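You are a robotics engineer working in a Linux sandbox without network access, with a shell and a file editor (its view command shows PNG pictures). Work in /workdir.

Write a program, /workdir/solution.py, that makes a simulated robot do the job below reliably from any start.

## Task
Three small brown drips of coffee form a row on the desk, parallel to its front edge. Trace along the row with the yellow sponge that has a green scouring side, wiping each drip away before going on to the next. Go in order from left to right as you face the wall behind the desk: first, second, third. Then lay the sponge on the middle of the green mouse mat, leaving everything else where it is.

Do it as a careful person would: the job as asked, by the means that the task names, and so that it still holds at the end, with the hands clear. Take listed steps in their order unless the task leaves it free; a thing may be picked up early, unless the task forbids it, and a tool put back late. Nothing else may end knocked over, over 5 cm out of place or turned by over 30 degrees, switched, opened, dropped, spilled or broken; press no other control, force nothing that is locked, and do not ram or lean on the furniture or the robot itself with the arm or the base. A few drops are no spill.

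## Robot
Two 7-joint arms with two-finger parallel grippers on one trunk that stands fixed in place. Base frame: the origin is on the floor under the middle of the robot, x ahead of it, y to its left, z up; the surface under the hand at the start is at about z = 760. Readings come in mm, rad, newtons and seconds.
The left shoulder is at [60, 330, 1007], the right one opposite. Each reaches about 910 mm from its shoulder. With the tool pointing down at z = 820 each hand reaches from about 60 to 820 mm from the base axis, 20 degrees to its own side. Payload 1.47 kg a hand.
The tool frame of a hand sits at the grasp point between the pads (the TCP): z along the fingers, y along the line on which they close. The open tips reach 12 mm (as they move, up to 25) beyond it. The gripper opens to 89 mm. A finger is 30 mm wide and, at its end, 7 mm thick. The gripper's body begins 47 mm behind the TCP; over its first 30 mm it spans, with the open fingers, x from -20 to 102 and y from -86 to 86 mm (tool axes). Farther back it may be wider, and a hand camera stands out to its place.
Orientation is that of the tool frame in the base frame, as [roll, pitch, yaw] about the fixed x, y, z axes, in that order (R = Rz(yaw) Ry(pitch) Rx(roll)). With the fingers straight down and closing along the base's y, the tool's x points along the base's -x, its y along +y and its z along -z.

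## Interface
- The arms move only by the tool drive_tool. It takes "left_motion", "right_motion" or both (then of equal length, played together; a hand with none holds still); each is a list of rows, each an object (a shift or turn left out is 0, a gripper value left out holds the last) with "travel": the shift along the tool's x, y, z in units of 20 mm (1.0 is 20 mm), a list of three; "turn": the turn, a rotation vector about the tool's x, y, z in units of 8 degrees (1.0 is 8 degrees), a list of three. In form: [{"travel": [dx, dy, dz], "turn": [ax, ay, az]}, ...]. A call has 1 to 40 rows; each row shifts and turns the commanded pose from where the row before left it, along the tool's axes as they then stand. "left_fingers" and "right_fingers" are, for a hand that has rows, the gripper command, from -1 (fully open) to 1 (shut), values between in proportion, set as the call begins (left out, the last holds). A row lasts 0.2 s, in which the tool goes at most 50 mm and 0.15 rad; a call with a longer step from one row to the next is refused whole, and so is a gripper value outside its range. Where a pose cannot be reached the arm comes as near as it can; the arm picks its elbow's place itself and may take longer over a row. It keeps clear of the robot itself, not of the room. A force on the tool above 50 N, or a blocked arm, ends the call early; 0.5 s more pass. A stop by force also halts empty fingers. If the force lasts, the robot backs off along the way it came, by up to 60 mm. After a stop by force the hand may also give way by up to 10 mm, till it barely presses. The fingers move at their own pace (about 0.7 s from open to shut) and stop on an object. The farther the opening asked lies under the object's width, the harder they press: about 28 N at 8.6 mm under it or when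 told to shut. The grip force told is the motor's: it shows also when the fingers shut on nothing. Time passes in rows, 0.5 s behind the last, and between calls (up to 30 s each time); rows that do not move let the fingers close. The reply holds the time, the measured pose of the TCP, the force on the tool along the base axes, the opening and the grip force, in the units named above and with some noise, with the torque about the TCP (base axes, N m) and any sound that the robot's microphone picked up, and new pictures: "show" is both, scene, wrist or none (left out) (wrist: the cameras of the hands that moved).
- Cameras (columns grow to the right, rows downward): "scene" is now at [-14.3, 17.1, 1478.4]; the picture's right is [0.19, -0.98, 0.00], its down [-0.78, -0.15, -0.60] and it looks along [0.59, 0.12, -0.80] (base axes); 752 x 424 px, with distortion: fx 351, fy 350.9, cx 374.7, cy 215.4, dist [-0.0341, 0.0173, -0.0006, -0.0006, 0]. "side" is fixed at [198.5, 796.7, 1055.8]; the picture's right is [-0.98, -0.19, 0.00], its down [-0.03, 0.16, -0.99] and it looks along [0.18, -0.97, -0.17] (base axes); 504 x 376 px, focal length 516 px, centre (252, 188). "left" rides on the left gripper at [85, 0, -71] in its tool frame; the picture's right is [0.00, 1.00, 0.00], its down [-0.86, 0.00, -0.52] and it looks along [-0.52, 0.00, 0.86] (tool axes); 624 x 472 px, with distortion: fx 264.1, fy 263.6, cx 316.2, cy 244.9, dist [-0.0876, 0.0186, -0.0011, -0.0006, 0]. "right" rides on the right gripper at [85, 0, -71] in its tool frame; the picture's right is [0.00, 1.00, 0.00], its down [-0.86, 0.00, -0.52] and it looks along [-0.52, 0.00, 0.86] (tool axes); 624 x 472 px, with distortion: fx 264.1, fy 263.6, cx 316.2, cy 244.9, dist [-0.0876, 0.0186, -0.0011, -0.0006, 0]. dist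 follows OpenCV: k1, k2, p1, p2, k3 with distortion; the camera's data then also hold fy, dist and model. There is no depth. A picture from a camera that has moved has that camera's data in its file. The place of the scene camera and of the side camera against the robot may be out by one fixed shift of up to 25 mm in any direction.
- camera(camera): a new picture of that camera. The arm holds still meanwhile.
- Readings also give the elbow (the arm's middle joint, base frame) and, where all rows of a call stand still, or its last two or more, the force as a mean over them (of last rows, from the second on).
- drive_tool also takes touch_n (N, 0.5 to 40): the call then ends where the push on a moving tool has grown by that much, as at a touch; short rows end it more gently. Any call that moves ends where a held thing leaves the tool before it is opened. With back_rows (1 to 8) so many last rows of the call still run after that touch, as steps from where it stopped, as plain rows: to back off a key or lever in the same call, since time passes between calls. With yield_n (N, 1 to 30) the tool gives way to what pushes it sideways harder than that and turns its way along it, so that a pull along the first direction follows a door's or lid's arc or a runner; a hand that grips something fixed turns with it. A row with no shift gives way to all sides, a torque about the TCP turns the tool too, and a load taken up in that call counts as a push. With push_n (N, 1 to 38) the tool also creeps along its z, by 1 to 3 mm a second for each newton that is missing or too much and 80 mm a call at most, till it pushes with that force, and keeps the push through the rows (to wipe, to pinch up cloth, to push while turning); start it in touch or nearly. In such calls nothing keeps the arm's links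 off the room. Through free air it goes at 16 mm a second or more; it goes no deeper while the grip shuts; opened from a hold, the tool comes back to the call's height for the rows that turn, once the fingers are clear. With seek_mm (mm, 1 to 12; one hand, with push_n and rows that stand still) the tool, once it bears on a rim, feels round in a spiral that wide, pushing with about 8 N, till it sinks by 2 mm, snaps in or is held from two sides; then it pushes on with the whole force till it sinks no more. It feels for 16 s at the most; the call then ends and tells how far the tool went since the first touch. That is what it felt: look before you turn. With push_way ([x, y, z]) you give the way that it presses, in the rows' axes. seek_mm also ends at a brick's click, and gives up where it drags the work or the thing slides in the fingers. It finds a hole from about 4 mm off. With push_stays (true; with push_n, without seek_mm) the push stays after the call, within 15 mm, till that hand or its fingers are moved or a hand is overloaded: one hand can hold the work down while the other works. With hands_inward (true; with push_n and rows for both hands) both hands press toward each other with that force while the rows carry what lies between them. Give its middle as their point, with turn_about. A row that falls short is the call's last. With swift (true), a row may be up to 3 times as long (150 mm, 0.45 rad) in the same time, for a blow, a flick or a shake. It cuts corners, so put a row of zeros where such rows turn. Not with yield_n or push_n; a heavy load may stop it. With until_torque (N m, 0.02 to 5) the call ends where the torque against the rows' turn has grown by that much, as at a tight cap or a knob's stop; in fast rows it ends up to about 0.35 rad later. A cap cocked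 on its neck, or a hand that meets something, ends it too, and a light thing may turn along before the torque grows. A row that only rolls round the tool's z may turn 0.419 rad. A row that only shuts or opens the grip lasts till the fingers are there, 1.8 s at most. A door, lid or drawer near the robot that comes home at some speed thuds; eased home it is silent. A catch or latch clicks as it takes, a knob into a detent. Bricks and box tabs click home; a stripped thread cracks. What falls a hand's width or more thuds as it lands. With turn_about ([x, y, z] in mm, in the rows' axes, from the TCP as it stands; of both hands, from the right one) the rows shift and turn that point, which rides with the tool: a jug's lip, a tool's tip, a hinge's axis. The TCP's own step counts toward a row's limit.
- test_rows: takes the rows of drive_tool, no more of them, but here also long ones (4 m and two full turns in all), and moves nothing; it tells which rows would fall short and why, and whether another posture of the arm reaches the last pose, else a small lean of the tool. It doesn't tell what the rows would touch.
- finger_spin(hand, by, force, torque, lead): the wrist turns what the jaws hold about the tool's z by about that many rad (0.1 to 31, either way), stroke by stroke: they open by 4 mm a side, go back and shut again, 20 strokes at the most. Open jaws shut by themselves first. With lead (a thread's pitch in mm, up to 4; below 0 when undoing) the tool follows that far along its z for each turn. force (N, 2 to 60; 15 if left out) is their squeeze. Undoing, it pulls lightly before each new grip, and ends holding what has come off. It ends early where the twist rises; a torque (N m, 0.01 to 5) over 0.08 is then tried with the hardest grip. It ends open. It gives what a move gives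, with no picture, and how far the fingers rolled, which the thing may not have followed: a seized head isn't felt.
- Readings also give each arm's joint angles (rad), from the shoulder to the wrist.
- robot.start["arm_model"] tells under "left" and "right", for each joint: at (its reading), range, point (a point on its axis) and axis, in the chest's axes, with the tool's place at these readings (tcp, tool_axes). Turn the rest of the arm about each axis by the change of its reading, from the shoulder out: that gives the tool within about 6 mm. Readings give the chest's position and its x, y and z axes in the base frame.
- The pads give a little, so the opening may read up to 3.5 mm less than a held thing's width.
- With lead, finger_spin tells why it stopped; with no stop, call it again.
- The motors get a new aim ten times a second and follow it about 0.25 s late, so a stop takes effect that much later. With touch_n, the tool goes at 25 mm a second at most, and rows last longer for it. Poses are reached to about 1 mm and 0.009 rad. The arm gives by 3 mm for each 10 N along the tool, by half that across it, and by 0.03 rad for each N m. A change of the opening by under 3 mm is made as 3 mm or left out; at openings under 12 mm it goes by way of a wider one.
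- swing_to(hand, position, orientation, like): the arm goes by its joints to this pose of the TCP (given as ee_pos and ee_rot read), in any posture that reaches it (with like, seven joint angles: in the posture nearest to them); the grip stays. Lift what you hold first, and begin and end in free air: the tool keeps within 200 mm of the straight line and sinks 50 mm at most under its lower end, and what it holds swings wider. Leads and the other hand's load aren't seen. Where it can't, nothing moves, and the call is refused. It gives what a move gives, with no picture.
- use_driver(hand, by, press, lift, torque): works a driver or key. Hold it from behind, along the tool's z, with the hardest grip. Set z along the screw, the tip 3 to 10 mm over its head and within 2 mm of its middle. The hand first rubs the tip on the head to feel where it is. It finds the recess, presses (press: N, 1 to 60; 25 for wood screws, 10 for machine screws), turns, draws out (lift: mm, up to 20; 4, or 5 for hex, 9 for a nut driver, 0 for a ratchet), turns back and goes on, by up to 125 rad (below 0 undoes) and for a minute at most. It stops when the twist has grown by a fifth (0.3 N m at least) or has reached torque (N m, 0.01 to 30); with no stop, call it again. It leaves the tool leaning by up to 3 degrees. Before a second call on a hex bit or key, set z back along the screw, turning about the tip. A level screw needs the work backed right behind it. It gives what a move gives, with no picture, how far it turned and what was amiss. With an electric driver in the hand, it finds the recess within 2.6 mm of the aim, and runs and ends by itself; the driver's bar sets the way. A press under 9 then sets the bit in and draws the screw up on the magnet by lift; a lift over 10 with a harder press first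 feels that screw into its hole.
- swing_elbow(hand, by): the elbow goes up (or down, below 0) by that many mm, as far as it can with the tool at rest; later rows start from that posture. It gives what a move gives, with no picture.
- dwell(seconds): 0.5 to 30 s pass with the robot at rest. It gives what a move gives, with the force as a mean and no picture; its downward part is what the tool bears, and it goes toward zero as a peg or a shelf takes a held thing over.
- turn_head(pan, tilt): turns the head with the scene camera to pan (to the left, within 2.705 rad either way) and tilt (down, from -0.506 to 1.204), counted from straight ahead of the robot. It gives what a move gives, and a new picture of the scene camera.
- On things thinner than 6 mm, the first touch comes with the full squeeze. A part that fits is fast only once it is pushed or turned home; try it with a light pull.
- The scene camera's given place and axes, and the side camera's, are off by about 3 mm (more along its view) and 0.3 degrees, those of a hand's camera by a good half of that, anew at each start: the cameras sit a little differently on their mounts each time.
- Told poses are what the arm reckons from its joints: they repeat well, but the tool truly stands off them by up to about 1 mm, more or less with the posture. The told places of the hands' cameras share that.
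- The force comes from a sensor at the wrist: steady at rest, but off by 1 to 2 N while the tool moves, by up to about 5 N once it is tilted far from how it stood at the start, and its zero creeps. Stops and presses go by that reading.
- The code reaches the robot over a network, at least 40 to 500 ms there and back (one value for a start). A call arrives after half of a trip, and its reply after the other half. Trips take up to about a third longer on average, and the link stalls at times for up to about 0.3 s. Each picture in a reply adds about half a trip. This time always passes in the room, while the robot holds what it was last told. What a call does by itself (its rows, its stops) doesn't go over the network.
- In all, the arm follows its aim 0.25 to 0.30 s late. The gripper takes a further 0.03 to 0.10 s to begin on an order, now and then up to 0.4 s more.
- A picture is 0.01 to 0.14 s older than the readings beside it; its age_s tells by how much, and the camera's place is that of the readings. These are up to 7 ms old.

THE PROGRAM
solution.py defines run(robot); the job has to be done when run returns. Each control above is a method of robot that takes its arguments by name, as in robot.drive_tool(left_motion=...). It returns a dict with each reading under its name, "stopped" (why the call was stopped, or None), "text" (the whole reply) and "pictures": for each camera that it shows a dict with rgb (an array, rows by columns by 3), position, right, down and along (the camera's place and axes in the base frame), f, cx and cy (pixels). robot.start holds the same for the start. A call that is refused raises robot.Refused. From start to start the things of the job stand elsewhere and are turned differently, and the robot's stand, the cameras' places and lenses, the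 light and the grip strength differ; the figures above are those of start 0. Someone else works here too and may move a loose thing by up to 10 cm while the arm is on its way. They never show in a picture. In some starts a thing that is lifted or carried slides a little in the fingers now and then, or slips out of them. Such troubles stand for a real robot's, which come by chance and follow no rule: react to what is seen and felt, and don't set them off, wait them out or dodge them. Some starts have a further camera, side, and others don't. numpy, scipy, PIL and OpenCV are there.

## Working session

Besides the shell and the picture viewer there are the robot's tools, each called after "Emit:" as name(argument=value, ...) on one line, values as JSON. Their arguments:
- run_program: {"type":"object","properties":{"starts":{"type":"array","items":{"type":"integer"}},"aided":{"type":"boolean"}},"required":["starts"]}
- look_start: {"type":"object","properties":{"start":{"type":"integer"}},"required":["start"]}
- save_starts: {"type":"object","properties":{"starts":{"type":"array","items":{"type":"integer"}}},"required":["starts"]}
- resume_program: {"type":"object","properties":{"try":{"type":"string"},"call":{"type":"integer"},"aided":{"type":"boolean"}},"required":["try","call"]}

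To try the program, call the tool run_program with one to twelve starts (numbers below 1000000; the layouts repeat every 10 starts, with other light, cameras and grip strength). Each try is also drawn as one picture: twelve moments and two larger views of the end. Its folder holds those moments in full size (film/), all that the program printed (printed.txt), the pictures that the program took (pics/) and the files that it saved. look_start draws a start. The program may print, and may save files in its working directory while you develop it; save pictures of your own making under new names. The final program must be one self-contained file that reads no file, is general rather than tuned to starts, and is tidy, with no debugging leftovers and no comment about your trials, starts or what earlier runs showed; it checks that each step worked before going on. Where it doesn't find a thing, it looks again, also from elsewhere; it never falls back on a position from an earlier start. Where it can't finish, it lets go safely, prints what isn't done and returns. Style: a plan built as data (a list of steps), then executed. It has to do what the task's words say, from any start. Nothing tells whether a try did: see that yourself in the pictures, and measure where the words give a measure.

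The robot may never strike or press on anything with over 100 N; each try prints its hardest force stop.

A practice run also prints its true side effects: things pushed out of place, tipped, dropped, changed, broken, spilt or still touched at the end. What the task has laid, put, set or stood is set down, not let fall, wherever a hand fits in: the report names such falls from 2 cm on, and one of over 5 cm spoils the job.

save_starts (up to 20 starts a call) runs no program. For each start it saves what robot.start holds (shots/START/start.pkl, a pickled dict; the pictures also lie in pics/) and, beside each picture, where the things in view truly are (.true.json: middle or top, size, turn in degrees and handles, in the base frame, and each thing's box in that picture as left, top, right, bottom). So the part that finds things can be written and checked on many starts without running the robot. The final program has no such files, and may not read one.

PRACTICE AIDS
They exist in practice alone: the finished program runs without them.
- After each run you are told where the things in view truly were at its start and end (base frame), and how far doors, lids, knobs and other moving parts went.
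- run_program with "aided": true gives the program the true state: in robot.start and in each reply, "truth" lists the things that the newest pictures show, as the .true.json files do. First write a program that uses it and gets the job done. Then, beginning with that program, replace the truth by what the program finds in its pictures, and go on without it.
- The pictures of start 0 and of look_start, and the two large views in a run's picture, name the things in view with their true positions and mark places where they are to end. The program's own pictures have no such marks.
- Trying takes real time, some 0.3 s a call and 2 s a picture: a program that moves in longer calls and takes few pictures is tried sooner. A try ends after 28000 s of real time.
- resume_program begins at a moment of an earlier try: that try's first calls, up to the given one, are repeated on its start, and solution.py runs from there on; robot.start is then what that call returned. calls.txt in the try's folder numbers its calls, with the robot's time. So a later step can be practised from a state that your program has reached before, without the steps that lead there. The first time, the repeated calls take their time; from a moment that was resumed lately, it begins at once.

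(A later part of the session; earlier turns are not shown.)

```bash
cd /workdir && cat -n w/src.py | sed -n 1,380p
```

```text
     1	"""Wipe a row of three coffee drips with the sponge, left to right, then lay the sponge on the mouse mat.
     2	
     3	Lengths are in mm, angles in rad and forces in N. Places are in the robot's base frame.
     4	"""
     5	from collections import namedtuple
     6	from itertools import combinations
     7	
     8	import cv2
     9	import numpy as np
    10	from scipy.spatial.transform import Rotation
    11	
    12	# The desk and the things on it.
    13	DESK_Z = 760.0
    14	MAT_Z = DESK_Z + 2.0
    15	SPONGE_LENGTH, SPONGE_WIDTH, SPONGE_HEIGHT = 90.0, 60.0, 32.0
    16	SPONGE_TOP_Z = DESK_Z + SPONGE_HEIGHT
    17	COLOURS = {  # hue from, hue to (degrees), least saturation
    18	    "coffee": (8, 37, 0.42),
    19	    "foam": (38, 60, 0.42),
    20	    "mat": (62, 108, 0.55),
    21	    "scourer": (112, 170, 0.25),
    22	}
    23	
    24	# The arms.
    25	SHOULDER = np.array([60.0, 330.0, 1007.0])
    26	WRIST_RANGE = (140.0, 640.0)  # comfortable distances from the shoulder to the wrist
    27	WRIST_UP, WRIST_IN = 247.0, 76.0  # the wrist's place behind the TCP and toward the shoulder
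    28	LEANS = np.radians(np.arange(0.0, 25.0, 0.25))
    29	READY = np.array([420.0, 300.0, 1060.0])  # in free air in front of the shoulder
    30	PARKING = np.array([300.0, 560.0, 1060.0])  # out of the head's view and the other arm's way
    31	ELBOW_UP = [0.1, -0.4, 0.0, 2.15, 0.0, 1.4, -2.8]  # joint angles that leave every joint room for the work
    32	FULL_OPENING = 89.0
    33	FREE_STEP, CARRY_STEP, WIPE_STEP, FEEL_STEP = 40.0, 25.0, 12.0, 4.0  # travel in a row
    34	TURN_STEP = 0.11
    35	
    36	# Heights of the TCP.
    37	LOOK_Z = DESK_Z + 270.0
    38	HOVER_Z = SPONGE_TOP_Z + 140.0
    39	CLEAR_Z = SPONGE_TOP_Z + 45.0
    40	CARRY_Z = SPONGE_TOP_Z + 27.0
    41	GRASP_Z = SPONGE_TOP_Z
    42	LOWEST_Z = DESK_Z + 26.0  # any lower, the finger tips would scrape the desk
    43	
    44	GRIP_OPENING = 44.0
    45	LEAST_GRIP_N = 2.5
    46	WIPE_FORCES = (5.0, 6.0, 7.0, 8.0)
    47	LAY_FORCE = 3.0
    48	LAY_TOLERANCE = 15.0
    49	ATTEMPTS = 6
    50	
    51	Spot = namedtuple("Spot", "centre yaw")
    52	
    53	
    54	class Trouble(Exception):
    55	    """A step did not go as planned; it may be tried again."""
    56	
    57	
    58	def heading(angle):
    59	    return np.array([np.cos(angle), np.sin(angle)])
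    60	
    61	
    62	def bearing(vector):
    63	    return np.arctan2(vector[1], vector[0])
    64	
    65	
    66	def left_of(vector):
    67	    return np.array([-vector[1], vector[0]])
    68	
    69	
    70	def distance(a, b):
    71	    return float(np.linalg.norm(np.subtract(a, b)))
    72	
    73	
    74	def at(place, z):
    75	    return np.array([place[0], place[1], z])
    76	
    77	
    78	# ---------------------------------------------------------------- seeing
    79	
    80	class Patch:
    81	    """An outline on a level plane, with the smallest rectangle around it."""
    82	
    83	    def __init__(self, outline, whole=True, on_desk=True):
    84	        self.outline = outline.astype(np.float32)
    85	        self.whole, self.on_desk = whole, on_desk
    86	        self.area, self.hull_area = cv2.contourArea(self.outline), cv2.contourArea(cv2.convexHull(self.outline))
    87	        corners = cv2.boxPoints(cv2.minAreaRect(self.outline)).astype(float)
    88	        short, long = sorted((corners[1] - corners[0], corners[2] - corners[1]), key=np.linalg.norm)
    89	        self.centre = corners.mean(axis=0)
    90	        self.length, self.width = np.linalg.norm(long), np.linalg.norm(short)
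    91	        self.yaw = bearing(long)
    92	
    93	    def span(self, direction):
    94	        """The least and the greatest coordinate of the outline along a direction."""
    95	        reach = self.outline @ direction
    96	        return float(reach.min()), float(reach.max())
    97	
    98	    def centroid(self):
    99	        moments = cv2.moments(self.outline)
   100	        return np.array([moments["m10"], moments["m01"]]) / moments["m00"]
   101	
   102	
   103	class View:
   104	    """A white-balanced picture with the geometry of its camera."""
   105	
   106	    def __init__(self, picture):
   107	        self.origin = np.asarray(picture["position"], float)
   108	        self.axes = np.array([picture[key] for key in ("right", "down", "along")], float)
   109	        self.dist = np.asarray(picture.get("dist", np.zeros(5)), float)
   110	        self.lens = np.array([[picture["f"], 0.0, picture["cx"]],
   111	                              [0.0, picture.get("fy", picture["f"]), picture["cy"]],
   112	                              [0.0, 0.0, 1.0]])
   113	        rgb = cv2.GaussianBlur(np.asarray(picture["rgb"], np.float32), (0, 0), 0.8)
   114	        brightness = rgb.max(axis=2)
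   115	        pale = (rgb.min(axis=2) >= 0.7 * brightness) & (brightness >= np.median(brightness))
   116	        white = np.median(rgb[pale] if pale.any() else rgb.reshape(-1, 3), axis=0) + 1e-3
   117	        hsv = cv2.cvtColor((rgb / white).astype(np.float32), cv2.COLOR_RGB2HSV)
   118	        self.hue, self.saturation, self.value = cv2.split(hsv)
   119	        self.bare = (self.saturation < 0.3) & (self.value > 0.4)
   120	
   121	    def mask(self, colour):
   122	        low, high, saturation = COLOURS[colour]
   123	        hit = ((self.hue >= low) & (self.hue <= high) & (self.saturation >= saturation)
   124	               & (self.saturation * self.value > 0.05))
   125	        return cv2.morphologyEx(hit.astype(np.uint8), cv2.MORPH_OPEN, np.ones((3, 3), np.uint8))
   126	
   127	    def to_plane(self, pixels, z):
   128	        """Where the rays through these pixels meet the level plane at height z."""
   129	        flat = cv2.undistortPoints(np.asarray(pixels, float).reshape(-1, 1, 2), self.lens, self.dist)[:, 0]
   130	        rays = np.column_stack([flat, np.ones(len(flat))]) @ self.axes
   131	        reach = (z - self.origin[2]) / np.minimum(rays[:, 2], -1e-3)
   132	        return self.origin[:2] + rays[:, :2] * reach[:, None]
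   133	
   134	    def shows_bare_desk(self, places):
   135	        """For each place, whether it is in plain sight and has the desk's own colour."""
   136	        local = (np.column_stack([places, np.full(len(places), DESK_Z)]) - self.origin) @ self.axes.T
   137	        pixels = cv2.projectPoints(local, np.zeros(3), np.zeros(3), self.lens, self.dist)[0][:, 0]
   138	        pixels = np.round(np.clip(pixels, -1e4, 1e4)).astype(int)
   139	        inside = (local[:, 2] > 0) & np.all((pixels >= 0) & (pixels < self.bare.shape[::-1]), axis=1)
   140	        shown = np.zeros(len(places), bool)
   141	        shown[inside] = self.bare[pixels[inside, 1], pixels[inside, 0]]
   142	        return shown
   143	
   144	    def patches(self, colour, z, least_area):
   145	        """The patches of a colour, taken to lie at height z, the largest first."""
   146	        mask = cv2.morphologyEx(self.mask(colour), cv2.MORPH_CLOSE, np.ones((5, 5), np.uint8))
   147	        rows, columns = mask.shape
   148	        found = []
   149	        for contour in cv2.findContours(mask, cv2.RETR_EXTERNAL, cv2.CHAIN_APPROX_NONE)[0]:
   150	            outline = self.to_plane(contour, z)
   151	            if cv2.contourArea(outline.astype(np.float32)) < least_area:
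   152	                continue
   153	            x, y, w, h = cv2.boundingRect(contour)
   154	            whole = x > 0 and y > 0 and x + w < columns and y + h < rows
   155	            inner = cv2.drawContours(np.zeros_like(mask), [contour], 0, 1, cv2.FILLED)
   156	            rim = cv2.dilate(inner, np.ones((11, 11), np.uint8)) > cv2.dilate(inner, np.ones((5, 5), np.uint8))
   157	            found.append(Patch(outline, whole, on_desk=rim.any() and self.bare[rim].mean() > 0.6))
   158	        return sorted(found, key=lambda patch: -patch.area)
   159	
   160	
   161	class Row:
   162	    """Three drips, from left to right for someone who faces the wall."""
   163	
   164	    def __init__(self, patches):
   165	        self.drips = sorted(patches, key=lambda patch: -patch.centre[1])
   166	        first, second, third = (drip.centre for drip in self.drips)
   167	        self.centre = (first + second + third) / 3
   168	        self.along = heading(bearing(third - first))
   169	        self.inward = left_of(self.along)
   170	        self.yaw = bearing(self.inward)
   171	        self.crookedness = abs((second - first) @ self.inward)
   172	        self.gaps = distance(first, second), distance(second, third)
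   173	
   174	    def place(self, along, inward):
   175	        return along * self.along + inward * self.inward
   176	
   177	    def stroke(self, index):
   178	        """Where the sponge's middle starts and ends to wipe a drip, short of the next one."""
   179	        near, far = self.drips[index].span(self.along)
   180	        line = np.mean(self.drips[index].span(self.inward))
   181	        end = min([far + 12.0] + [drip.span(self.along)[0] - SPONGE_WIDTH / 2 - 15.0
   182	                                  for drip in self.drips[index + 1:]])
   183	        return self.place(near - SPONGE_WIDTH / 2 - 10.0, line), self.place(end, line)
   184	
   185	    def detour(self, origin, index):
   186	        """Waypoints from origin toward a drip that pass beside the later drips, not over them."""
   187	        if index + 1 == len(self.drips):
   188	            return []
   189	        begin = self.drips[index + 1].span(self.along)[0] - SPONGE_WIDTH / 2
   190	        end = self.drips[-1].span(self.along)[1] + SPONGE_LENGTH / 2
   191	        along, line = origin @ self.along, self.centre @ self.inward
   192	        if along <= begin:
   193	            return []
   194	        in_front = along < end and origin @ self.inward < line - SPONGE_WIDTH / 2
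   195	        berth = SPONGE_LENGTH / 2 + max(drip.length for drip in self.drips) / 2 + 15.0
   196	        lane = line - berth if in_front else line + berth
   197	        return [self.place(min(along, end), lane), self.place(begin, lane)]
   198	
   199	
   200	class Mat:
   201	    """The mouse mat, placed by its front edge, which stays in sight when things lie on it."""
   202	
   203	    def __init__(self, patches):
   204	        shape = Patch(np.vstack([patch.outline for patch in patches]), all(patch.whole for patch in patches))
   205	        self.whole, self.centre = shape.whole, shape.centre
   206	        self.yaw = (shape.yaw + np.pi / 4) % (np.pi / 2) - np.pi / 4
   207	        self.inward = heading(self.yaw)
   208	        (front, back), (right, left) = shape.span(self.inward), shape.span(left_of(self.inward))
   209	        self.front = front * self.inward + (left + right) / 2 * left_of(self.inward)
   210	        self.width, self.depth = left - right, back - front
   211	        self.inset = (patches[0].centroid() - self.front) @ self.inward  # to the middle of the uncovered part
   212	
   213	
   214	def find_sponge(view):
   215	    """The sponge's top face, whichever side is up."""
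   216	    def misfit(patch):
   217	        return max(abs(patch.length - SPONGE_LENGTH), abs(patch.width - SPONGE_WIDTH))
   218	
   219	    for colour in ("scourer", "foam"):
   220	        fits = [patch for patch in view.patches(colour, SPONGE_TOP_Z, 3000.0)
   221	                if patch.whole and misfit(patch) < 16.0 and patch.hull_area > 0.78 * patch.length * patch.width]
   222	        if fits:
   223	            return min(fits, key=misfit)
   224	    return None
   225	
   226	
   227	def sponge_lies_at(view, place, yaw):
   228	    """Whether a hand's view shows the sponge at a place. Its far end, in the hand's shadow, is not relied on."""
   229	    along, across = heading(yaw), left_of(heading(yaw))
   230	    for colour in ("scourer", "foam"):
   231	        for patch in view.patches(colour, SPONGE_TOP_Z, 1500.0):
   232	            right, left = patch.span(across)
   233	            centre = (patch.span(along)[0] + SPONGE_LENGTH / 2) * along + (right + left) / 2 * across
   234	            if distance(centre, place) < 9.0 and abs(left - right - SPONGE_WIDTH) < 12.0:
   235	                return True
   236	    return False
   237	
   238	
   239	def find_row(view):
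   240	    drips = [patch for patch in view.patches("coffee", DESK_Z, 600.0)
   241	             if patch.whole and patch.on_desk and patch.width > 25.0 and patch.length < 100.0]
   242	    rows = [row for row in map(Row, combinations(drips, 3))
   243	            if row.crookedness < 25.0 and abs(row.yaw) < 0.6 and max(row.gaps) < min(2 * min(row.gaps), 300.0)]
   244	    return min(rows, key=lambda row: row.crookedness, default=None)
   245	
   246	
   247	def find_mat(view):
   248	    patches = view.patches("mat", MAT_Z, 1500.0)
   249	    if not patches:
   250	        return None
   251	    mat = Mat([patch for patch in patches if distance(patch.centre, patches[0].centre) < 220.0])
   252	    return mat if mat.whole and 150.0 < mat.width < 400.0 and 60.0 < mat.depth < 320.0 else None
   253	
   254	
   255	def inspect_drip(views, drip):
   256	    """The coffee that the views show at a drip's place, and the share of that place that they show clean."""
   257	    specks = []
   258	    for view in views:
   259	        sponge = cv2.dilate(view.mask("foam") | view.mask("scourer"), np.ones((13, 13), np.uint8))
   260	        rows, columns = np.nonzero(view.mask("coffee") > sponge)
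   261	        if len(rows):
   262	            places = view.to_plane(np.column_stack([columns, rows]), DESK_Z)
   263	            specks.extend(places[np.linalg.norm(places - drip.centre, axis=1) < drip.length / 2 + 25.0])
   264	    samples = np.vstack([drip.centre + share * (drip.outline - drip.centre) for share in (0.2, 0.4, 0.6, 0.8, 1.0)])
   265	    clean = np.any([view.shows_bare_desk(samples) for view in views], axis=0)
   266	    return np.array(specks), clean.mean()
   267	
   268	
   269	# ---------------------------------------------------------------- moving
   270	
   271	class Link:
   272	    """The robot with its newest readings."""
   273	
   274	    def __init__(self, robot):
   275	        self.robot, self.readings = robot, robot.start
   276	
   277	    def call(self, control, **arguments):
   278	        try:
   279	            self.readings = getattr(self.robot, control)(**arguments)
   280	        except self.robot.Refused as refusal:
   281	            raise Trouble(f"{control} was refused: {refusal}") from refusal
   282	        return self.readings
   283	
   284	
   285	class Hand:
   286	    """One arm, moved by the place of its TCP and its yaw. At yaw 0 its camera is on the robot's side."""
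   287	
   288	    DOWN = Rotation.from_matrix(np.diag([-1.0, 1.0, -1.0]))
   289	
   290	    def __init__(self, link, side):
   291	        self.link, self.side = link, side
   292	        self.sign = 1.0 if side == "left" else -1.0
   293	        self.shoulder, self.ready, self.parking = np.array([SHOULDER, READY, PARKING]) * [1.0, self.sign, 1.0]
   294	
   295	    def reading(self, name):
   296	        return self.link.readings[f"{self.side}_{name}"]
   297	
   298	    @property
   299	    def position(self):
   300	        return np.array(self.reading("ee_pos"), float)
   301	
   302	    @property
   303	    def rotation(self):
   304	        return Rotation.from_euler("xyz", self.reading("ee_rot"))
   305	
   306	    @property
   307	    def yaw(self):
   308	        """Counted within the turn that the wrist has room for."""
   309	        middle = self.sign * np.pi / 2
   310	        return middle + (bearing(self.rotation.apply([-1.0, 0.0, 0.0])) - middle + np.pi) % (2 * np.pi) - np.pi
   311	
   312	    @property
   313	    def holding(self):
   314	        return (self.reading("grip_force") > LEAST_GRIP_N
   315	                and GRIP_OPENING - 6.0 < self.reading("gripper_width") < SPONGE_WIDTH)
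   316	
   317	    @property
   318	    def parked(self):
   319	        return distance(self.position, self.parking) < 20.0
   320	
   321	    @property
   322	    def wound_up(self):
   323	        """Whether the upper arm has twisted so far that a shoulder joint may run into its stop."""
   324	        return abs(self.reading("joint angles")[2]) > 1.0
   325	
   326	    def azimuth(self, place):
   327	        return bearing(place[:2] - self.shoulder[:2])
   328	
   329	    def wrist_distance(self, point, lean=0.0):
   330	        out = distance(point[:2], self.shoulder[:2]) - WRIST_IN * np.cos(lean) - WRIST_UP * np.sin(lean)
   331	        up = point[2] - self.shoulder[2] + WRIST_UP * np.cos(lean) - WRIST_IN * np.sin(lean)
   332	        return np.hypot(out, up)
   333	
   334	    def lean(self, point):
   335	        """The least outward lean of the fingers that brings a point within reach."""
   336	        return LEANS[np.argmin(np.maximum(self.wrist_distance(point, LEANS), WRIST_RANGE[1]))]
   337	
   338	    def orientation(self, point, yaw):
   339	        axis = at(-left_of(heading(self.azimuth(point))), 0.0)
   340	        return Rotation.from_rotvec(axis * self.lean(point)) * Rotation.from_euler("z", yaw) * self.DOWN
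   341	
   342	    def grasp_yaw(self, patch):
   343	        """The nearest yaw that closes the fingers across a patch and that the wrist has room for."""
   344	        yaws = patch.yaw + np.pi * np.arange(-3, 4)
   345	        turns = self.sign * (yaws - self.azimuth(patch.centre))
   346	        return min(yaws[(turns > 0.2) & (turns < np.pi + 0.4)], key=lambda yaw: abs(yaw - self.yaw))
   347	
   348	    def rows_through(self, points, yaw, step):
   349	        """Rows along straight lines through the points; the turn to yaw is made on the first line."""
   350	        position, rotation, begin_yaw = self.position, self.rotation, self.yaw
   351	        yaw = begin_yaw if yaw is None else yaw
   352	        rows = []
   353	        for point in points:
   354	            begin = position
   355	            turn = max(abs(yaw - begin_yaw), (rotation.inv() * self.orientation(point, yaw)).magnitude())
   356	            count = int(max(distance(point, begin) / step, turn / TURN_STEP)) + 1
   357	            for share in np.arange(1, count + 1) / count:
   358	                goal = begin + share * (point - begin)
   359	                aim = self.orientation(goal, begin_yaw + share * (yaw - begin_yaw))
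   360	                shift, twist = rotation.inv().apply(goal - position), (rotation.inv() * aim).as_rotvec()
   361	                parts = int(np.linalg.norm(twist) / 0.145) + 1
   362	                for part in range(parts):
   363	                    travel = Rotation.from_rotvec(-twist * part / parts).apply(shift / parts)
   364	                    rows.append({"travel": (travel / 20.0).tolist(), "turn": (np.degrees(twist) / parts / 8.0).tolist()})
   365	                position, rotation = goal, aim
   366	            begin_yaw = yaw
   367	        return rows
   368	
   369	    def drive(self, rows, look=False, **options):
   370	        """Play rows and tell why they were stopped, if they were."""
   371	        for first in range(0, len(rows), 40):
   372	            show = {"show": "wrist"} if look and first + 40 >= len(rows) else {}
   373	            reply = self.link.call("drive_tool", **{f"{self.side}_motion": rows[first:first + 40]}, **show, **options)
   374	            if reply["stopped"]:
   375	                return reply["stopped"]
   376	        return None
   377	
   378	    def move(self, points, yaw=None, step=FREE_STEP, look=False, **options):
   379	        """Go through the points and check the arrival. With look, return the view from the last one."""
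   380	        stopped = self.drive(self.rows_through(points, yaw, step) + [{}], look, **options)
```

```bash
cd /workdir && cat -n w/src.py | sed -n 380,800p
```

```text
   380	        stopped = self.drive(self.rows_through(points, yaw, step) + [{}], look, **options)
   381	        if stopped:
   382	            raise Trouble(f"the {self.side} hand was {stopped}")
   383	        axes = 2 if "push_n" in options else 3
   384	        if distance(self.position[:axes], points[-1][:axes]) > 10.0:
   385	            raise Trouble(f"the {self.side} hand fell short of {np.round(points[-1])}")
   386	        return View(self.link.readings["pictures"][self.side]) if look else None
   387	
   388	    def rise(self, z):
   389	        if self.position[2] < z - 5.0:
   390	            self.move([at(self.position, z)], step=CARRY_STEP)
   391	
   392	    def set_opening(self, opening):
   393	        self.drive([{}] * 4, **{f"{self.side}_fingers": 1.0 - 2.0 * opening / FULL_OPENING})
   394	
   395	    def resting_yaw(self, place):
   396	        return self.azimuth(place) + self.sign * 0.3
   397	
   398	    def get_ready(self):
   399	        """Go to the ready place without turning the wrist, and there swing the elbow up."""
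   400	        self.rise(HOVER_Z)
   401	        self.move([self.ready], self.yaw + self.azimuth(self.ready) - self.azimuth(self.position))
   402	        angles = self.orientation(self.ready, self.resting_yaw(self.ready)).as_euler("xyz")
   403	        self.link.call("swing_to", hand=self.side, position=self.ready.tolist(), orientation=angles.tolist(),
   404	                       like=ELBOW_UP)
   405	        if distance(self.position, self.ready) > 10.0:
   406	            raise Trouble(f"the {self.side} arm did not get to its ready posture")
   407	
   408	    def park(self):
   409	        if not self.parked:
   410	            self.get_ready()
   411	            self.move([self.parking], self.resting_yaw(self.parking))
   412	
   413	    def look_at(self, place, z):
   414	        """The view of a place from height z, with the fingers out of its way."""
   415	        self.rise(HOVER_Z)
   416	        spot = at(place - [0.25 * (z - DESK_Z), 0.0], z)
   417	        spot[0] = max(spot[0], PARKING[0])
   418	        return self.move([spot], self.sign * max(0.0, self.sign * self.azimuth(spot) + 0.2), look=True)
   419	
   420	    def press_down(self, force):
   421	        """Lower the held sponge till it bears on what is below. Return whether it does."""
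   422	        self.drive(self.rows_through([at(self.position, LOWEST_Z)], None, FEEL_STEP), touch_n=2.0)
   423	        for _ in range(3):
   424	            if not self.holding or self.position[2] < LOWEST_Z + 2.0:
   425	                break
   426	            self.drive([{}] * 5, push_n=force)
   427	            if self.reading("contact_force")[2] > 0.5 * force:
   428	                return self.holding
   429	        return False
   430	
   431	    def let_go(self):
   432	        """Set down whatever is held, open the fingers and draw them clear."""
   433	        if self.holding and self.reading("contact_force")[2] < 0.5 * LAY_FORCE:
   434	            self.press_down(LAY_FORCE)
   435	        if self.reading("gripper_width") < FULL_OPENING - 5.0:
   436	            self.set_opening(SPONGE_WIDTH + 4.0)
   437	            self.set_opening(FULL_OPENING)
   438	        self.rise(CLEAR_Z)
   439	
   440	
   441	# ---------------------------------------------------------------- the job
   442	
   443	class Job:
   444	    """What is known of the desk, and the steps that the plan is made of."""
   445	
   446	    def __init__(self, robot):
   447	        self.link = Link(robot)
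   448	        self.hands = [Hand(self.link, side) for side in ("right", "left")]
   449	        self.hand = self.hands[0]
   450	        self.row = self.mat = None
   451	        self.sponge = None  # where the sponge was last seen or let go
   452	        self.mat_width = self.mat_inset = None
   453	        self.overhang = None  # while the sponge bears on the desk: the offset of its middle from the TCP
   454	
   455	    def overviews(self):
   456	        """Views of the desk, from the head and then from each hand in turn."""
   457	        self.park_hands()
   458	        for pan in (0.0, -0.5, 0.5):
   459	            yield View(self.link.call("turn_head", pan=pan, tilt=0.95)["pictures"]["scene"])
   460	        for hand in self.hands:
   461	            hand.get_ready()
   462	            for place in ((400.0, 250.0), (400.0, -50.0), (650.0, 50.0)):
   463	                yield hand.look_at(np.array(place) * [1.0, hand.sign], LOOK_Z + 100.0)
   464	            hand.park()
   465	
   466	    def search(self, **finders):
   467	        """Look the desk over till each finder has found its thing."""
   468	        found = {}
   469	        for view in self.overviews():
   470	            for name, finder in finders.items():
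   471	                found[name] = found.get(name) or finder(view)
   472	            if all(found.values()):
   473	                self.use(self.hand)
   474	                return list(found.values())
   475	        raise Trouble("cannot see the " + " or the ".join(name for name in found if not found[name]))
   476	
   477	    def measure(self, name, finder, place):
   478	        """Find a thing in a close view that is aimed at it; look again from elsewhere where that fails."""
   479	        for shift, z in (((0, 0), LOOK_Z), ((0, 0), LOOK_Z + 40), ((-40, 30), LOOK_Z + 80), ((0, 0), LOOK_Z + 20)):
   480	            thing = finder(self.hand.look_at(place + shift, z))
   481	            if thing and distance(thing.centre, place) < 50.0:
   482	                return thing
   483	            if thing or shift != (0, 0):
   484	                place = (thing or self.search(**{name: finder})[0]).centre
   485	        raise Trouble(f"cannot get a close view of the {name}")
   486	
   487	    def use(self, hand):
   488	        """Make a hand the working one, with the other out of its way."""
   489	        for other in self.hands:
   490	            if other is not hand:
   491	                other.park()
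   492	        self.hand = hand
   493	        if hand.parked or hand.wound_up:
   494	            hand.get_ready()
   495	
   496	    def choose_hand(self):
   497	        """Take the hand that best reaches the sponge, the row and the mat; over the mat it may lean."""
   498	        def strain(hand):
   499	            near, far = WRIST_RANGE
   500	            sponge, start, end, mat = (hand.wrist_distance(at(place, GRASP_Z)) for place in (
   501	                self.sponge.centre, self.row.stroke(0)[0], self.row.stroke(2)[1], self.mat_middle()))
   502	            return max(sponge - far, start - far, end - far, mat - far - 30.0) + 10.0 * max(near - sponge, 0.0)
   503	
   504	        self.use(min(self.hands, key=strain))
   505	
   506	    def mat_middle(self):
   507	        return self.mat.front + self.mat_inset * self.mat.inward
   508	
   509	    def find_whole_mat(self, view):
   510	        mat = find_mat(view)
   511	        return mat if mat and abs(mat.width - self.mat_width) < 0.08 * self.mat_width else None
   512	
   513	    def line_up(self):
   514	        """Close in on the sponge from above, looking anew at each height; start over where it is not as expected."""
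   515	        for _ in range(4):
   516	            self.hand.rise(HOVER_Z)
   517	            self.choose_hand()
   518	            hand = self.hand
   519	            for z, most_shift, most_turn in ((HOVER_Z, 25.0, 0.35), (CLEAR_Z, 10.0, 0.17)):
   520	                aim, yaw = self.sponge.centre, hand.grasp_yaw(self.sponge)
   521	                seen = find_sponge(hand.move([at(aim, z)], yaw, look=True))
   522	                self.sponge = seen or self.measure("sponge", find_sponge, aim)
   523	                if not seen or distance(seen.centre, aim) > most_shift or abs(hand.grasp_yaw(seen) - yaw) > most_turn:
   524	                    break
   525	            else:
   526	                return
   527	        raise Trouble("could not line the fingers up with the sponge")
   528	
   529	    def carry(self, places, yaw, look=False):
   530	        """Carry the sponge through the places, a little above the desk."""
   531	        hand = self.hand
   532	        self.overhang = None
   533	        hand.rise(CARRY_Z)
   534	        points = [at(place, CARRY_Z + 50.0 * np.sin(hand.lean(at(place, CARRY_Z)))) for place in places]
   535	        view = hand.move(points, yaw, CARRY_STEP, look)
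   536	        if not hand.holding:
   537	            raise Trouble("the sponge is no longer in the fingers")
   538	        return view
   539	
   540	    def stroke(self, places, force):
   541	        """Wipe through the places, check how the sponge sits, and return the view from the end."""
   542	        hand = self.hand
   543	        points = [at(place - self.overhang, hand.position[2]) for place in places]
   544	        view = hand.move(points, self.row.yaw, WIPE_STEP, look=True, push_n=force)
   545	        foam = view.patches("foam", DESK_Z, 200.0)
   546	        if not hand.holding or not foam or hand.position[2] < LOWEST_Z:
   547	            raise Trouble("the sponge has shifted too far in the fingers")
   548	        inward = heading(hand.yaw)
   549	        overhang = foam[0].span(inward)[0] + SPONGE_LENGTH / 2 - hand.position[:2] @ inward
   550	        if abs(overhang) > 20.0:
   551	            raise Trouble("the sponge has shifted too far in the fingers")
   552	        self.overhang = overhang * inward
   553	        return view
   554	
   555	    def recover(self):
   556	        """Leave the sponge lying safely, with the fingers open and clear of it."""
   557	        self.overhang = None
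   558	        if self.hand.reading("gripper_width") < FULL_OPENING - 5.0:
   559	            self.sponge = Spot(self.hand.position[:2], self.hand.yaw)
   560	        self.hand.let_go()
   561	
   562	    # The steps of the plan.
   563	
   564	    def park_hands(self):
   565	        for hand in sorted(self.hands, key=lambda hand: hand is not self.hand):
   566	            hand.park()
   567	
   568	    def survey(self):
   569	        self.sponge, self.row, self.mat = self.search(sponge=find_sponge, drips=find_row, mat=find_mat)
   570	
   571	    def measure_mat(self):
   572	        self.mat = self.measure("mat", find_mat, self.mat.centre)
   573	        self.mat_width, self.mat_inset = self.mat.width, self.mat.inset
   574	
   575	    def measure_drips(self):
   576	        self.row = self.measure("drips", find_row, self.row.centre)
   577	
   578	    def take_sponge(self):
   579	        """Put the fingers around the sponge, check that it is still there, and grip it across its width."""
   580	        if self.hand.holding:
   581	            return
   582	        self.line_up()
   583	        hand = self.hand
   584	        view = hand.move([at(self.sponge.centre, GRASP_Z)], hand.grasp_yaw(self.sponge), 10.0, look=True, touch_n=4.0)
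   585	        if not sponge_lies_at(view, hand.position[:2], hand.yaw):
   586	            raise Trouble("the sponge is not between the fingers")
   587	        hand.set_opening(GRIP_OPENING)
   588	        if not hand.holding:
   589	            raise Trouble("the fingers did not get hold of the sponge")
   590	
   591	    def wipe(self, index):
   592	        """Wipe over a drip and back, till the views from both ends of the stroke show its place clean."""
   593	        start, end = self.row.stroke(index)
   594	        self.take_sponge()
   595	        if self.overhang is None:
   596	            self.carry(self.row.detour(self.hand.position[:2], index) + [start], self.row.yaw)
   597	            if not self.hand.press_down(WIPE_FORCES[0]):
   598	                raise Trouble("the sponge does not bear on the desk")
   599	            self.overhang = np.zeros(2)
   600	            self.stroke([start], WIPE_FORCES[0])
   601	        shift = np.zeros(2)
   602	        for force in WIPE_FORCES:
   603	            views = [self.stroke([start + shift, end + shift], force), self.stroke([start + shift], force)]
   604	            specks, clean_share = inspect_drip(views, self.row.drips[index])
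   605	            if len(specks) == 0 and clean_share > 0.9:
   606	                return
   607	            if len(specks):
   608	                aside = (specks - start) @ self.row.inward
   609	                shift = np.clip((aside.min() + aside.max()) / 2, -20.0, 20.0) * self.row.inward
   610	        raise Trouble("the drip's place does not look clean")
   611	
   612	    def lay_sponge(self):
   613	        """Set the sponge down on the middle of the mat, and check from above that it lies there."""
   614	        if not self.hand.holding:
   615	            self.mat = self.measure("mat", self.find_whole_mat, self.mat.centre)
   616	            self.take_sponge()
   617	        hand = self.hand
   618	        yaw = hand.sign * max(hand.sign * self.mat.yaw, hand.sign * hand.azimuth(self.mat_middle()) + 0.2)
   619	        mat = self.find_whole_mat(self.carry([self.mat_middle() - 60.0 * self.mat.inward], yaw, look=True))
   620	        if mat is None:
   621	            raise Trouble("the mat is not where it was")
   622	        self.mat = mat
   623	        middle = self.mat_middle()
   624	        tipping = 35.0 * np.sin(hand.lean(at(middle, CARRY_Z))) * heading(hand.azimuth(middle))
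   625	        self.carry([middle - tipping], yaw)
   626	        if not hand.press_down(LAY_FORCE):
   627	            raise Trouble("the sponge does not bear on the mat")
   628	        self.recover()
   629	        self.mat = self.measure("mat", self.find_whole_mat, middle)
   630	        self.sponge = self.measure("sponge", find_sponge, middle)
   631	        miss = distance(self.sponge.centre, self.mat_middle())
   632	        if miss > LAY_TOLERANCE:
   633	            raise Trouble(f"the sponge lies {miss:.0f} mm from the middle of the mat")
   634	
   635	
   636	Step = namedtuple("Step", "name action arguments", defaults=[()])
   637	
   638	PLAN = [
   639	    Step("find the sponge, the drips and the mouse mat", Job.survey),
   640	    Step("measure the mouse mat", Job.measure_mat),
   641	    Step("measure the drips", Job.measure_drips),
   642	    Step("take the sponge", Job.take_sponge),
   643	    Step("wipe the first drip away", Job.wipe, (0,)),
   644	    Step("wipe the second drip away", Job.wipe, (1,)),
   645	    Step("wipe the third drip away", Job.wipe, (2,)),
   646	    Step("lay the sponge on the middle of the mouse mat", Job.lay_sponge),
   647	    Step("move the hands clear", Job.park_hands),
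   648	]
   649	
   650	
   651	def carry_out(job, step):
   652	    """Try a step till it has worked, letting go safely between the attempts. Return whether it has."""
   653	    for attempt in range(ATTEMPTS):
   654	        try:
   655	            if attempt:
   656	                job.recover()
   657	            step.action(job, *step.arguments)
   658	            return True
   659	        except Trouble as trouble:
   660	            print(f"Trouble at '{step.name}': {trouble}")
   661	    return False
   662	
   663	
   664	def run(robot):
   665	    job = Job(robot)
   666	    for number, step in enumerate(PLAN):
   667	        if carry_out(job, step):
   668	            print(f"Done: {step.name}")
   669	            continue
   670	        try:
   671	            job.recover()
   672	            job.park_hands()
   673	        except Trouble as trouble:
   674	            print(f"The hands could not be moved clear: {trouble}")
   675	        print("Not done: " + "; ".join(left.name for left in PLAN[number:]))
   676	        return
```

```bash
cd /workdir && cat w/dbg.py; echo -------; cat w/fault.py; echo -------; cat w/f1.py; echo ------; cat w/p_rel.py; ls; ls w
```

```text
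# ---- development logging (not part of the final program)
_call = Link.call
_print = print
def _log(*a):
    with open('log.txt','a') as f: _print(*a, file=f)
def print(*a):
    _log(*a)
    if not str(a[0]).startswith('Done'): _print(*a)
def _logged(self, control, **a):
    r = _call(self, control, **a)
    h = a.get('hand') or ('left' if 'left_motion' in a else 'right')
    o = {k: (round(v, 2) if isinstance(v, float) else v) for k, v in a.items() if not k.endswith('_motion') and k not in ('like', 'position', 'orientation')}
    _log(f"  [{r['time']:.1f}] {control[:5]} {h[0]} n={len(a.get(h + '_motion', []))} {o} p={r[h + '_ee_pos']} r={r[h + '_ee_rot']} F={r[h + '_contact_force']} w={r[h + '_gripper_width']} g={r[h + '_grip_force']} j={np.round(r[h + '_joint angles'], 2).tolist()} {r['stopped'] or ''}",
          *[l for l in r['text'].split('\n') if 'sound' in l or 'heard' in l or 'short' in l or 'reach' in l])
    return r
Link.call = _logged
def _wrap(f, fmt):
    def g(*a):
        r = f(*a); _log('     ', f.__name__, fmt(r) if r is not None else None); return r
    return g
find_sponge = _wrap(find_sponge, lambda s: f'{s.centre.round(1)} yaw {np.degrees(s.yaw):.1f} {s.length:.0f}x{s.width:.0f}')
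find_row = _wrap(find_row, lambda r: [(d.centre.round(1).tolist(), round(float(d.length))) for d in r.drips])
find_mat = _wrap(find_mat, lambda m: f'front {m.front.round(1)} yaw {np.degrees(m.yaw):.1f} {m.width:.0f}x{m.depth:.0f} inset {m.inset:.0f}')
inspect_drip = _wrap(inspect_drip, lambda r: f'specks {len(r[0])} clean {r[1]:.2f}')
_stroke = Job.stroke
def _st(self, *a):
    v = _stroke(self, *a); _log('      overhang', self.overhang.round(1)); return v
Job.stroke = _st
-------

# ---- development fault injection (not part of the final program)
_LAY = {0:(333,-250),1:(310,-265),2:(424,-174),3:(282,-280),4:(424,-119),5:(394,-189),6:(291,-344),7:(407,-192),8:(390,-91),9:(236,-51)}
_F = {'todo': set(), 'n': 0}
_survey = Job.survey
def _sv(self):
    _survey(self)
    tr = [t for t in self.link.robot.start.get('truth', []) if t.get('name') == 'sponge']
    c = (tr[0].get('middle') or tr[0].get('centre'))[:2] if tr else self.sponge.centre
    k = min(_LAY, key=lambda k: distance(_LAY[k], c))
    _F['todo'] = set(FAULTS.get(k, ())); _F['job'] = self
    print('layout', k, 'faults', _F['todo'])
    if _hit('survey'): self.sponge.centre = self.sponge.centre + [30, -95]
def _hit(name):
    if name in _F['todo']:
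        _F['todo'].discard(name); print('FAULT', name); return True
_drive = Hand.drive
def _dr(self, rows, look=False, **o):
    import sys
    names = []; f = sys._getframe()
    while f: names.append((f.f_code.co_name, f.f_locals.get('index'))); f = f.f_back
    fn = [n for n, _ in names]; idx = dict(names).get('wipe')
    cut = None
    if len(rows) > 8 and self.holding:
        if 'carry' in fn and idx == 0 and _hit('drop_row'): cut = int(len(rows) * 0.7)
        elif 'carry' in fn and 'lay_sponge' in fn and _hit('drop_mat'): cut = int(len(rows) * 0.6)
        elif 'carry' in fn and 'lay_sponge' in fn and _hit('drop_edge'): cut = len(rows) - 2
        elif 'stroke' in fn and idx == 1 and _hit('drop_wipe'): cut = int(len(rows) * 0.6)
    if cut:
        _drive(self, rows[:cut], False, **o)
        _drive(self, [{}] * 4, **{f'{self.side}_fingers': -0.7})
        if 'push_n' not in o: _drive(self, [{}] * 4, **{f'{self.side}_fingers': 0.01})
        return 'stopped: (faked) the held thing left the tool'
    return _drive(self, rows, look, **o)
Hand.drive = _dr
_fs = find_sponge
def find_sponge(view):
    s = _fs(view); job = _F.get('job')
    if job is None: return s
    z = job.hand.position[2]
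    if _F.pop('ghost', None) is not None: return Spot(job.hand.position[:2], job.hand.yaw)
    if s is None: return s
    u = heading(s.yaw); v = left_of(u)
    if abs(z - HOVER_Z) < 15 and _hit('hover'): s.centre = s.centre + 20 * u; 
    elif abs(z - CLEAR_Z) < 15 and _hit('onto'): _F['force'] = s.centre + 35 * v * np.sign(-v[1] + v[0] * .1)
    elif abs(z - CLEAR_Z) < 15 and _hit('miss'): _F['force'] = s.centre + np.array([0, -100.]); _F['ghost2'] = 1
    elif abs(z - CLEAR_Z) < 15 and _hit('beside'): _F['force'] = s.centre + np.array([0, -100.])
    elif abs(z - CLEAR_Z) < 15 and _hit('slide'): _F['force'] = s.centre + 17 * u; _F['ghost2'] = 1; _F['dz'] = 7
    elif abs(z - CLEAR_Z) < 15 and _hit('bigslide'): _F['force'] = s.centre + 30 * u; _F['ghost2'] = 1; _F['dz'] = 0
    return s
_move = Hand.move
def _mv(self, points, *a, **k):
    if 'force' in _F:
        p = at(_F.pop('force'), points[-1][2] + _F.pop('dz', 0))
        _move(self, [at(p, self.position[2])]); points = [p]
        if _F.pop('ghost2', None): _F['ghost'] = 1
    return _move(self, points, *a, **k)
Hand.move = _mv
_md = Job.measure_drips
def _md2(self):
    _md(self)
    if _hit('row_off'):
        for d in self.row.drips: d.outline += np.float32([-24, 0]); d.centre = d.centre + [-24, 0]
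_pd = Hand.press_down
def _pd2(self, force):
    if self.position[0] > 600 and _hit('lay_off'): self.move([self.position + [-20, 30, 0]])
    return _pd(self, force)
Hand.press_down = _pd2
PLAN[0] = PLAN[0]._replace(action=_sv); PLAN[2] = PLAN[2]._replace(action=_md2)
_lay = Job.lay_sponge
def _lay2(self):
    global WRIST_RANGE
    if _hit('lean'): WRIST_RANGE = (140.0, 590.0)
    _lay(self)
PLAN[7] = PLAN[7]._replace(action=_lay2)
-------
FAULTS = {0: ('drop_row', 'drop_mat'), 6: (), 7: ('lean',), 8: (), 9: ('drop_row',)}
------

def run(robot):
    global WRIST_RANGE
    WRIST_RANGE = (140.0, 590.0)
    job = Job(robot); h = job.hands[0]
    def show(n):
        r = job.link.readings
        t = [x for x in r.get('truth', []) if x['name'] == 'sponge']
        v = View(r['pictures']['right']); across = left_of(heading(h.yaw))
        p = v.patches('scourer', SPONGE_TOP_Z, 1500.)
        print(n, h.position, h.reading('gripper_width'), h.reading('contact_force'), t and t[0]['centre'], p and np.round(np.array(p[0].span(across)) - h.position[:2] @ across, 1))
    h.drive([{}], look=True); show('now')
    for force in (6.0, 9.0):
        h.drive([{}] * 4, look=True, right_fingers=1 - 2 * 44 / 89); show('shut')
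        h.drive([{}] * 8, look=True, push_n=force); show('pushed')
        h.set_opening(64); h.drive([{}] * 4, look=True, right_fingers=-1); show('open')
    for z in (815, 837):
        h.move([at(h.position, z)], step=CARRY_STEP, look=True); show(z)
pics
runs
shots
solution.py
start0
w
a.png
b.png
col.py
dbg.py
ends.png
ends.py
f1.py
fault.py
geo.py
m_left_0.png
m_left_12.png
m_left_18.png
m_left_6.png
m_right_0.png
m_right_12.png
m_right_18.png
m_right_6.png
m_scene_0.png
m_scene_12.png
m_scene_16.png
m_scene_4.png
m_scene_8.png
mont.py
o.png
o2.png
off.py
p_post.py
p_rel.py
probe1.py
probelib.py
speck.py
src.py
stain.py
t.png
t2.py
t3.py
```

```bash
cd /workdir && ls runs; for d in runs/017*; do echo $d; ls $d; ls $d/*; done; cat runs/017*/*/printed.txt 2>/dev/null| tail -40
```

```text
002_start9
003_start3
004_start3
005_start3
006_start3
008_start7
008_start8
008_start9
009_start100
009_start101
009_start102
009_start103
009_start104
009_start105
009_start106
010_start11240
010_start2317
010_start23451
010_start34562
010_start45673
010_start5428
010_start56784
010_start67895
010_start7739
010_start78906
011_start0
011_start1
011_start2
011_start3
011_start5
011_start7
011_start8
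012_start0
013_start0
013_start26
013_start28
013_start7
013_start9
014_start7
015_start2
016_start7
017_start7
runs/017_start7
calls.txt
film
film.png
pics
printed.txt
solution.py
runs/017_start7/calls.txt
runs/017_start7/film.png
runs/017_start7/printed.txt
runs/017_start7/solution.py

runs/017_start7/film:
00_88s.png
01_88s.png
02_94s.png
03_94s.png
04_99s.png
05_99s.png
06_106s.png
07_106s.png
08_112s.png
09_112s.png
10_116s.png
11_116s.png

runs/017_start7/pics:
050_right.json
050_right.png
051_right.json
051_right.png
052_right.json
052_right.png
055_right.json
055_right.png
056_right.json
056_right.png
058_right.json
058_right.png
061_right.json
061_right.png
062_right.json
062_right.png
```

```bash
cd /workdir && cat runs/017_start7/printed.txt; tail -20 runs/017_start7/calls.txt | cut -c1-260; echo; cat runs/016_start7/printed.txt | cut -c1-250; cat runs/015_start2/printed.txt | cut -c1-250
```

```text
now [741.  -60.5 800.7] 88.7 [0.5, 0.1, 0.2] [751.0, -46.0, 782.0] [-23.6  48.5]
shut [741.6 -60.3 803.8] 45.9 [-0.1, -0.2, 3.6] [752.0, -57.0, 779.0] [-30.3  32.1]
pushed [743.  -60.1 801.5] 45.9 [-0.9, -0.3, 5.3] [753.0, -57.0, 778.0] [-30.5  31.2]
open [742.8 -60.1 803.4] 88.7 [0.2, 0.4, 0.3] [751.0, -45.0, 781.0] [-20.   51.3]
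shut [743.8 -59.9 806.5] 45.9 [-0.4, -0.2, 3.2] [754.0, -56.0, 779.0] [-29.8  32.2]
pushed [746.7 -58.8 801.4] 45.6 [-1.2, -0.6, 6.8] [756.0, -55.0, 778.0] [-30.7  31.2]
open [747.9 -58.8 805. ] 88.7 [0.0, 0.1, 0.2] [758.0, -56.0, 778.0] [-32.   32.4]
Traceback (most recent call last):
  File "solution.py", line 694, in run
    h.move([at(h.position, z)], step=CARRY_STEP, look=True); show(z)
    ~~~~~~^^^^^^^^^^^^^^^^^^^^^^^^^^^^^^^^^^^^^^^^^^^^^^^^^
  File "solution.py", line 385, in move
    raise Trouble(f"the {self.side} hand fell short of {np.round(points[-1])}")
<run_path>.Trouble: the right hand fell short of [748. -59. 815.]
25 69.9 s drive_tool
26 75.3 s drive_tool
27 78.3 s drive_tool
28 79.8 s drive_tool
29 83.5 s drive_tool
30 85.2 s drive_tool
31 88.0 s drive_tool
32 89.8 s drive_tool
33 91.6 s drive_tool
34 93.6 s drive_tool
35 94.6 s drive_tool
36 96.8 s drive_tool
37 99.4 s drive_tool
38 102.3 s drive_tool
39 104.3 s drive_tool
40 106.5 s drive_tool
41 109.2 s drive_tool
42 112.2 s drive_tool
43 114.0 s drive_tool
44 115.4 s drive_tool

lean 19 aligned 1 push z 801.4: opened [-1. -2.  0.] risen [-1. -2.  0.]
lean 19 aligned 0 push z 804.3: opened [-1. 10.  4.] risen [ 2. 18. 95.]
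lean 19 aligned 0 push z 797.5: opened [-4. -2.  0.] risen [-4. -2.  0.]
lean 19 aligned 1 push z 797.5: opened [-3. -2.  0.] risen [-3. -2.  0.]
lean 13 aligned 0 push z 797.1: opened [-3. -0.  0.] risen [-3. -0.  0.]
lean 13 aligned 1 push z 796.8: opened [-1. -0.  0.] risen [-1. -0.  0.]
lean 19 aligned 0 touch z 800.1: opened [-4. -2.  0.] risen [-4. -2.  0.]
lean 19 aligned 0 firm z 794.5: opened [-3. -2.  0.] risen [-3. -2.  0.]
lean 19 aligned 0 fast z 799.0: opened [-2. -2.  0.] risen [-2. -2.  0.]
lean 7 aligned 0 push z 795.8: opened [ 0. -0.  0.] risen [ 0. -0.  0.]
lean 9 aligned 0 push z 798.9: opened [-0. -0.  0.] risen [-0. -0.  0.]
lean 16 aligned 0 push z 799.2: opened [-5. -2.  0.] risen [-5. -2.  0.]
lean 16 aligned 1 push z 798.6: opened [-2. -2.  0.] risen [-2. -2.  0.]
lean 16 aligned 1 touch z 801.2: opened [-3. -0.  0.] risen [-3. -0.  0.]
lean 16 aligned 0 touch z 800.9: opened [-4. -1.  0.] risen [-4. -1.  0.]
lean 16 aligned 0 loose z 798.8: opened [-7. -2.  0.] risen [-7. -2.  0.]
lean 16 aligned 0 firm z 795.3: opened [-5. -1.  0.] risen [-5. -1.  0.]
lean 16 aligned 0 fast z 797.7: opened [-4.  1.  0.] risen [-4.  1.  0.]
lean 16 aligned 1 firm z 796.0: opened [-3. -1.  0.] risen [-3. -1.  0.]
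lean 16 aligned 1 push z 799.0: opened [-2. -1.  0.] risen [-2. -1.  0.]
lean 16 aligned 0 push z 799.0: opened [-5. -2.  0.] risen [-5. -2.  0.]
```

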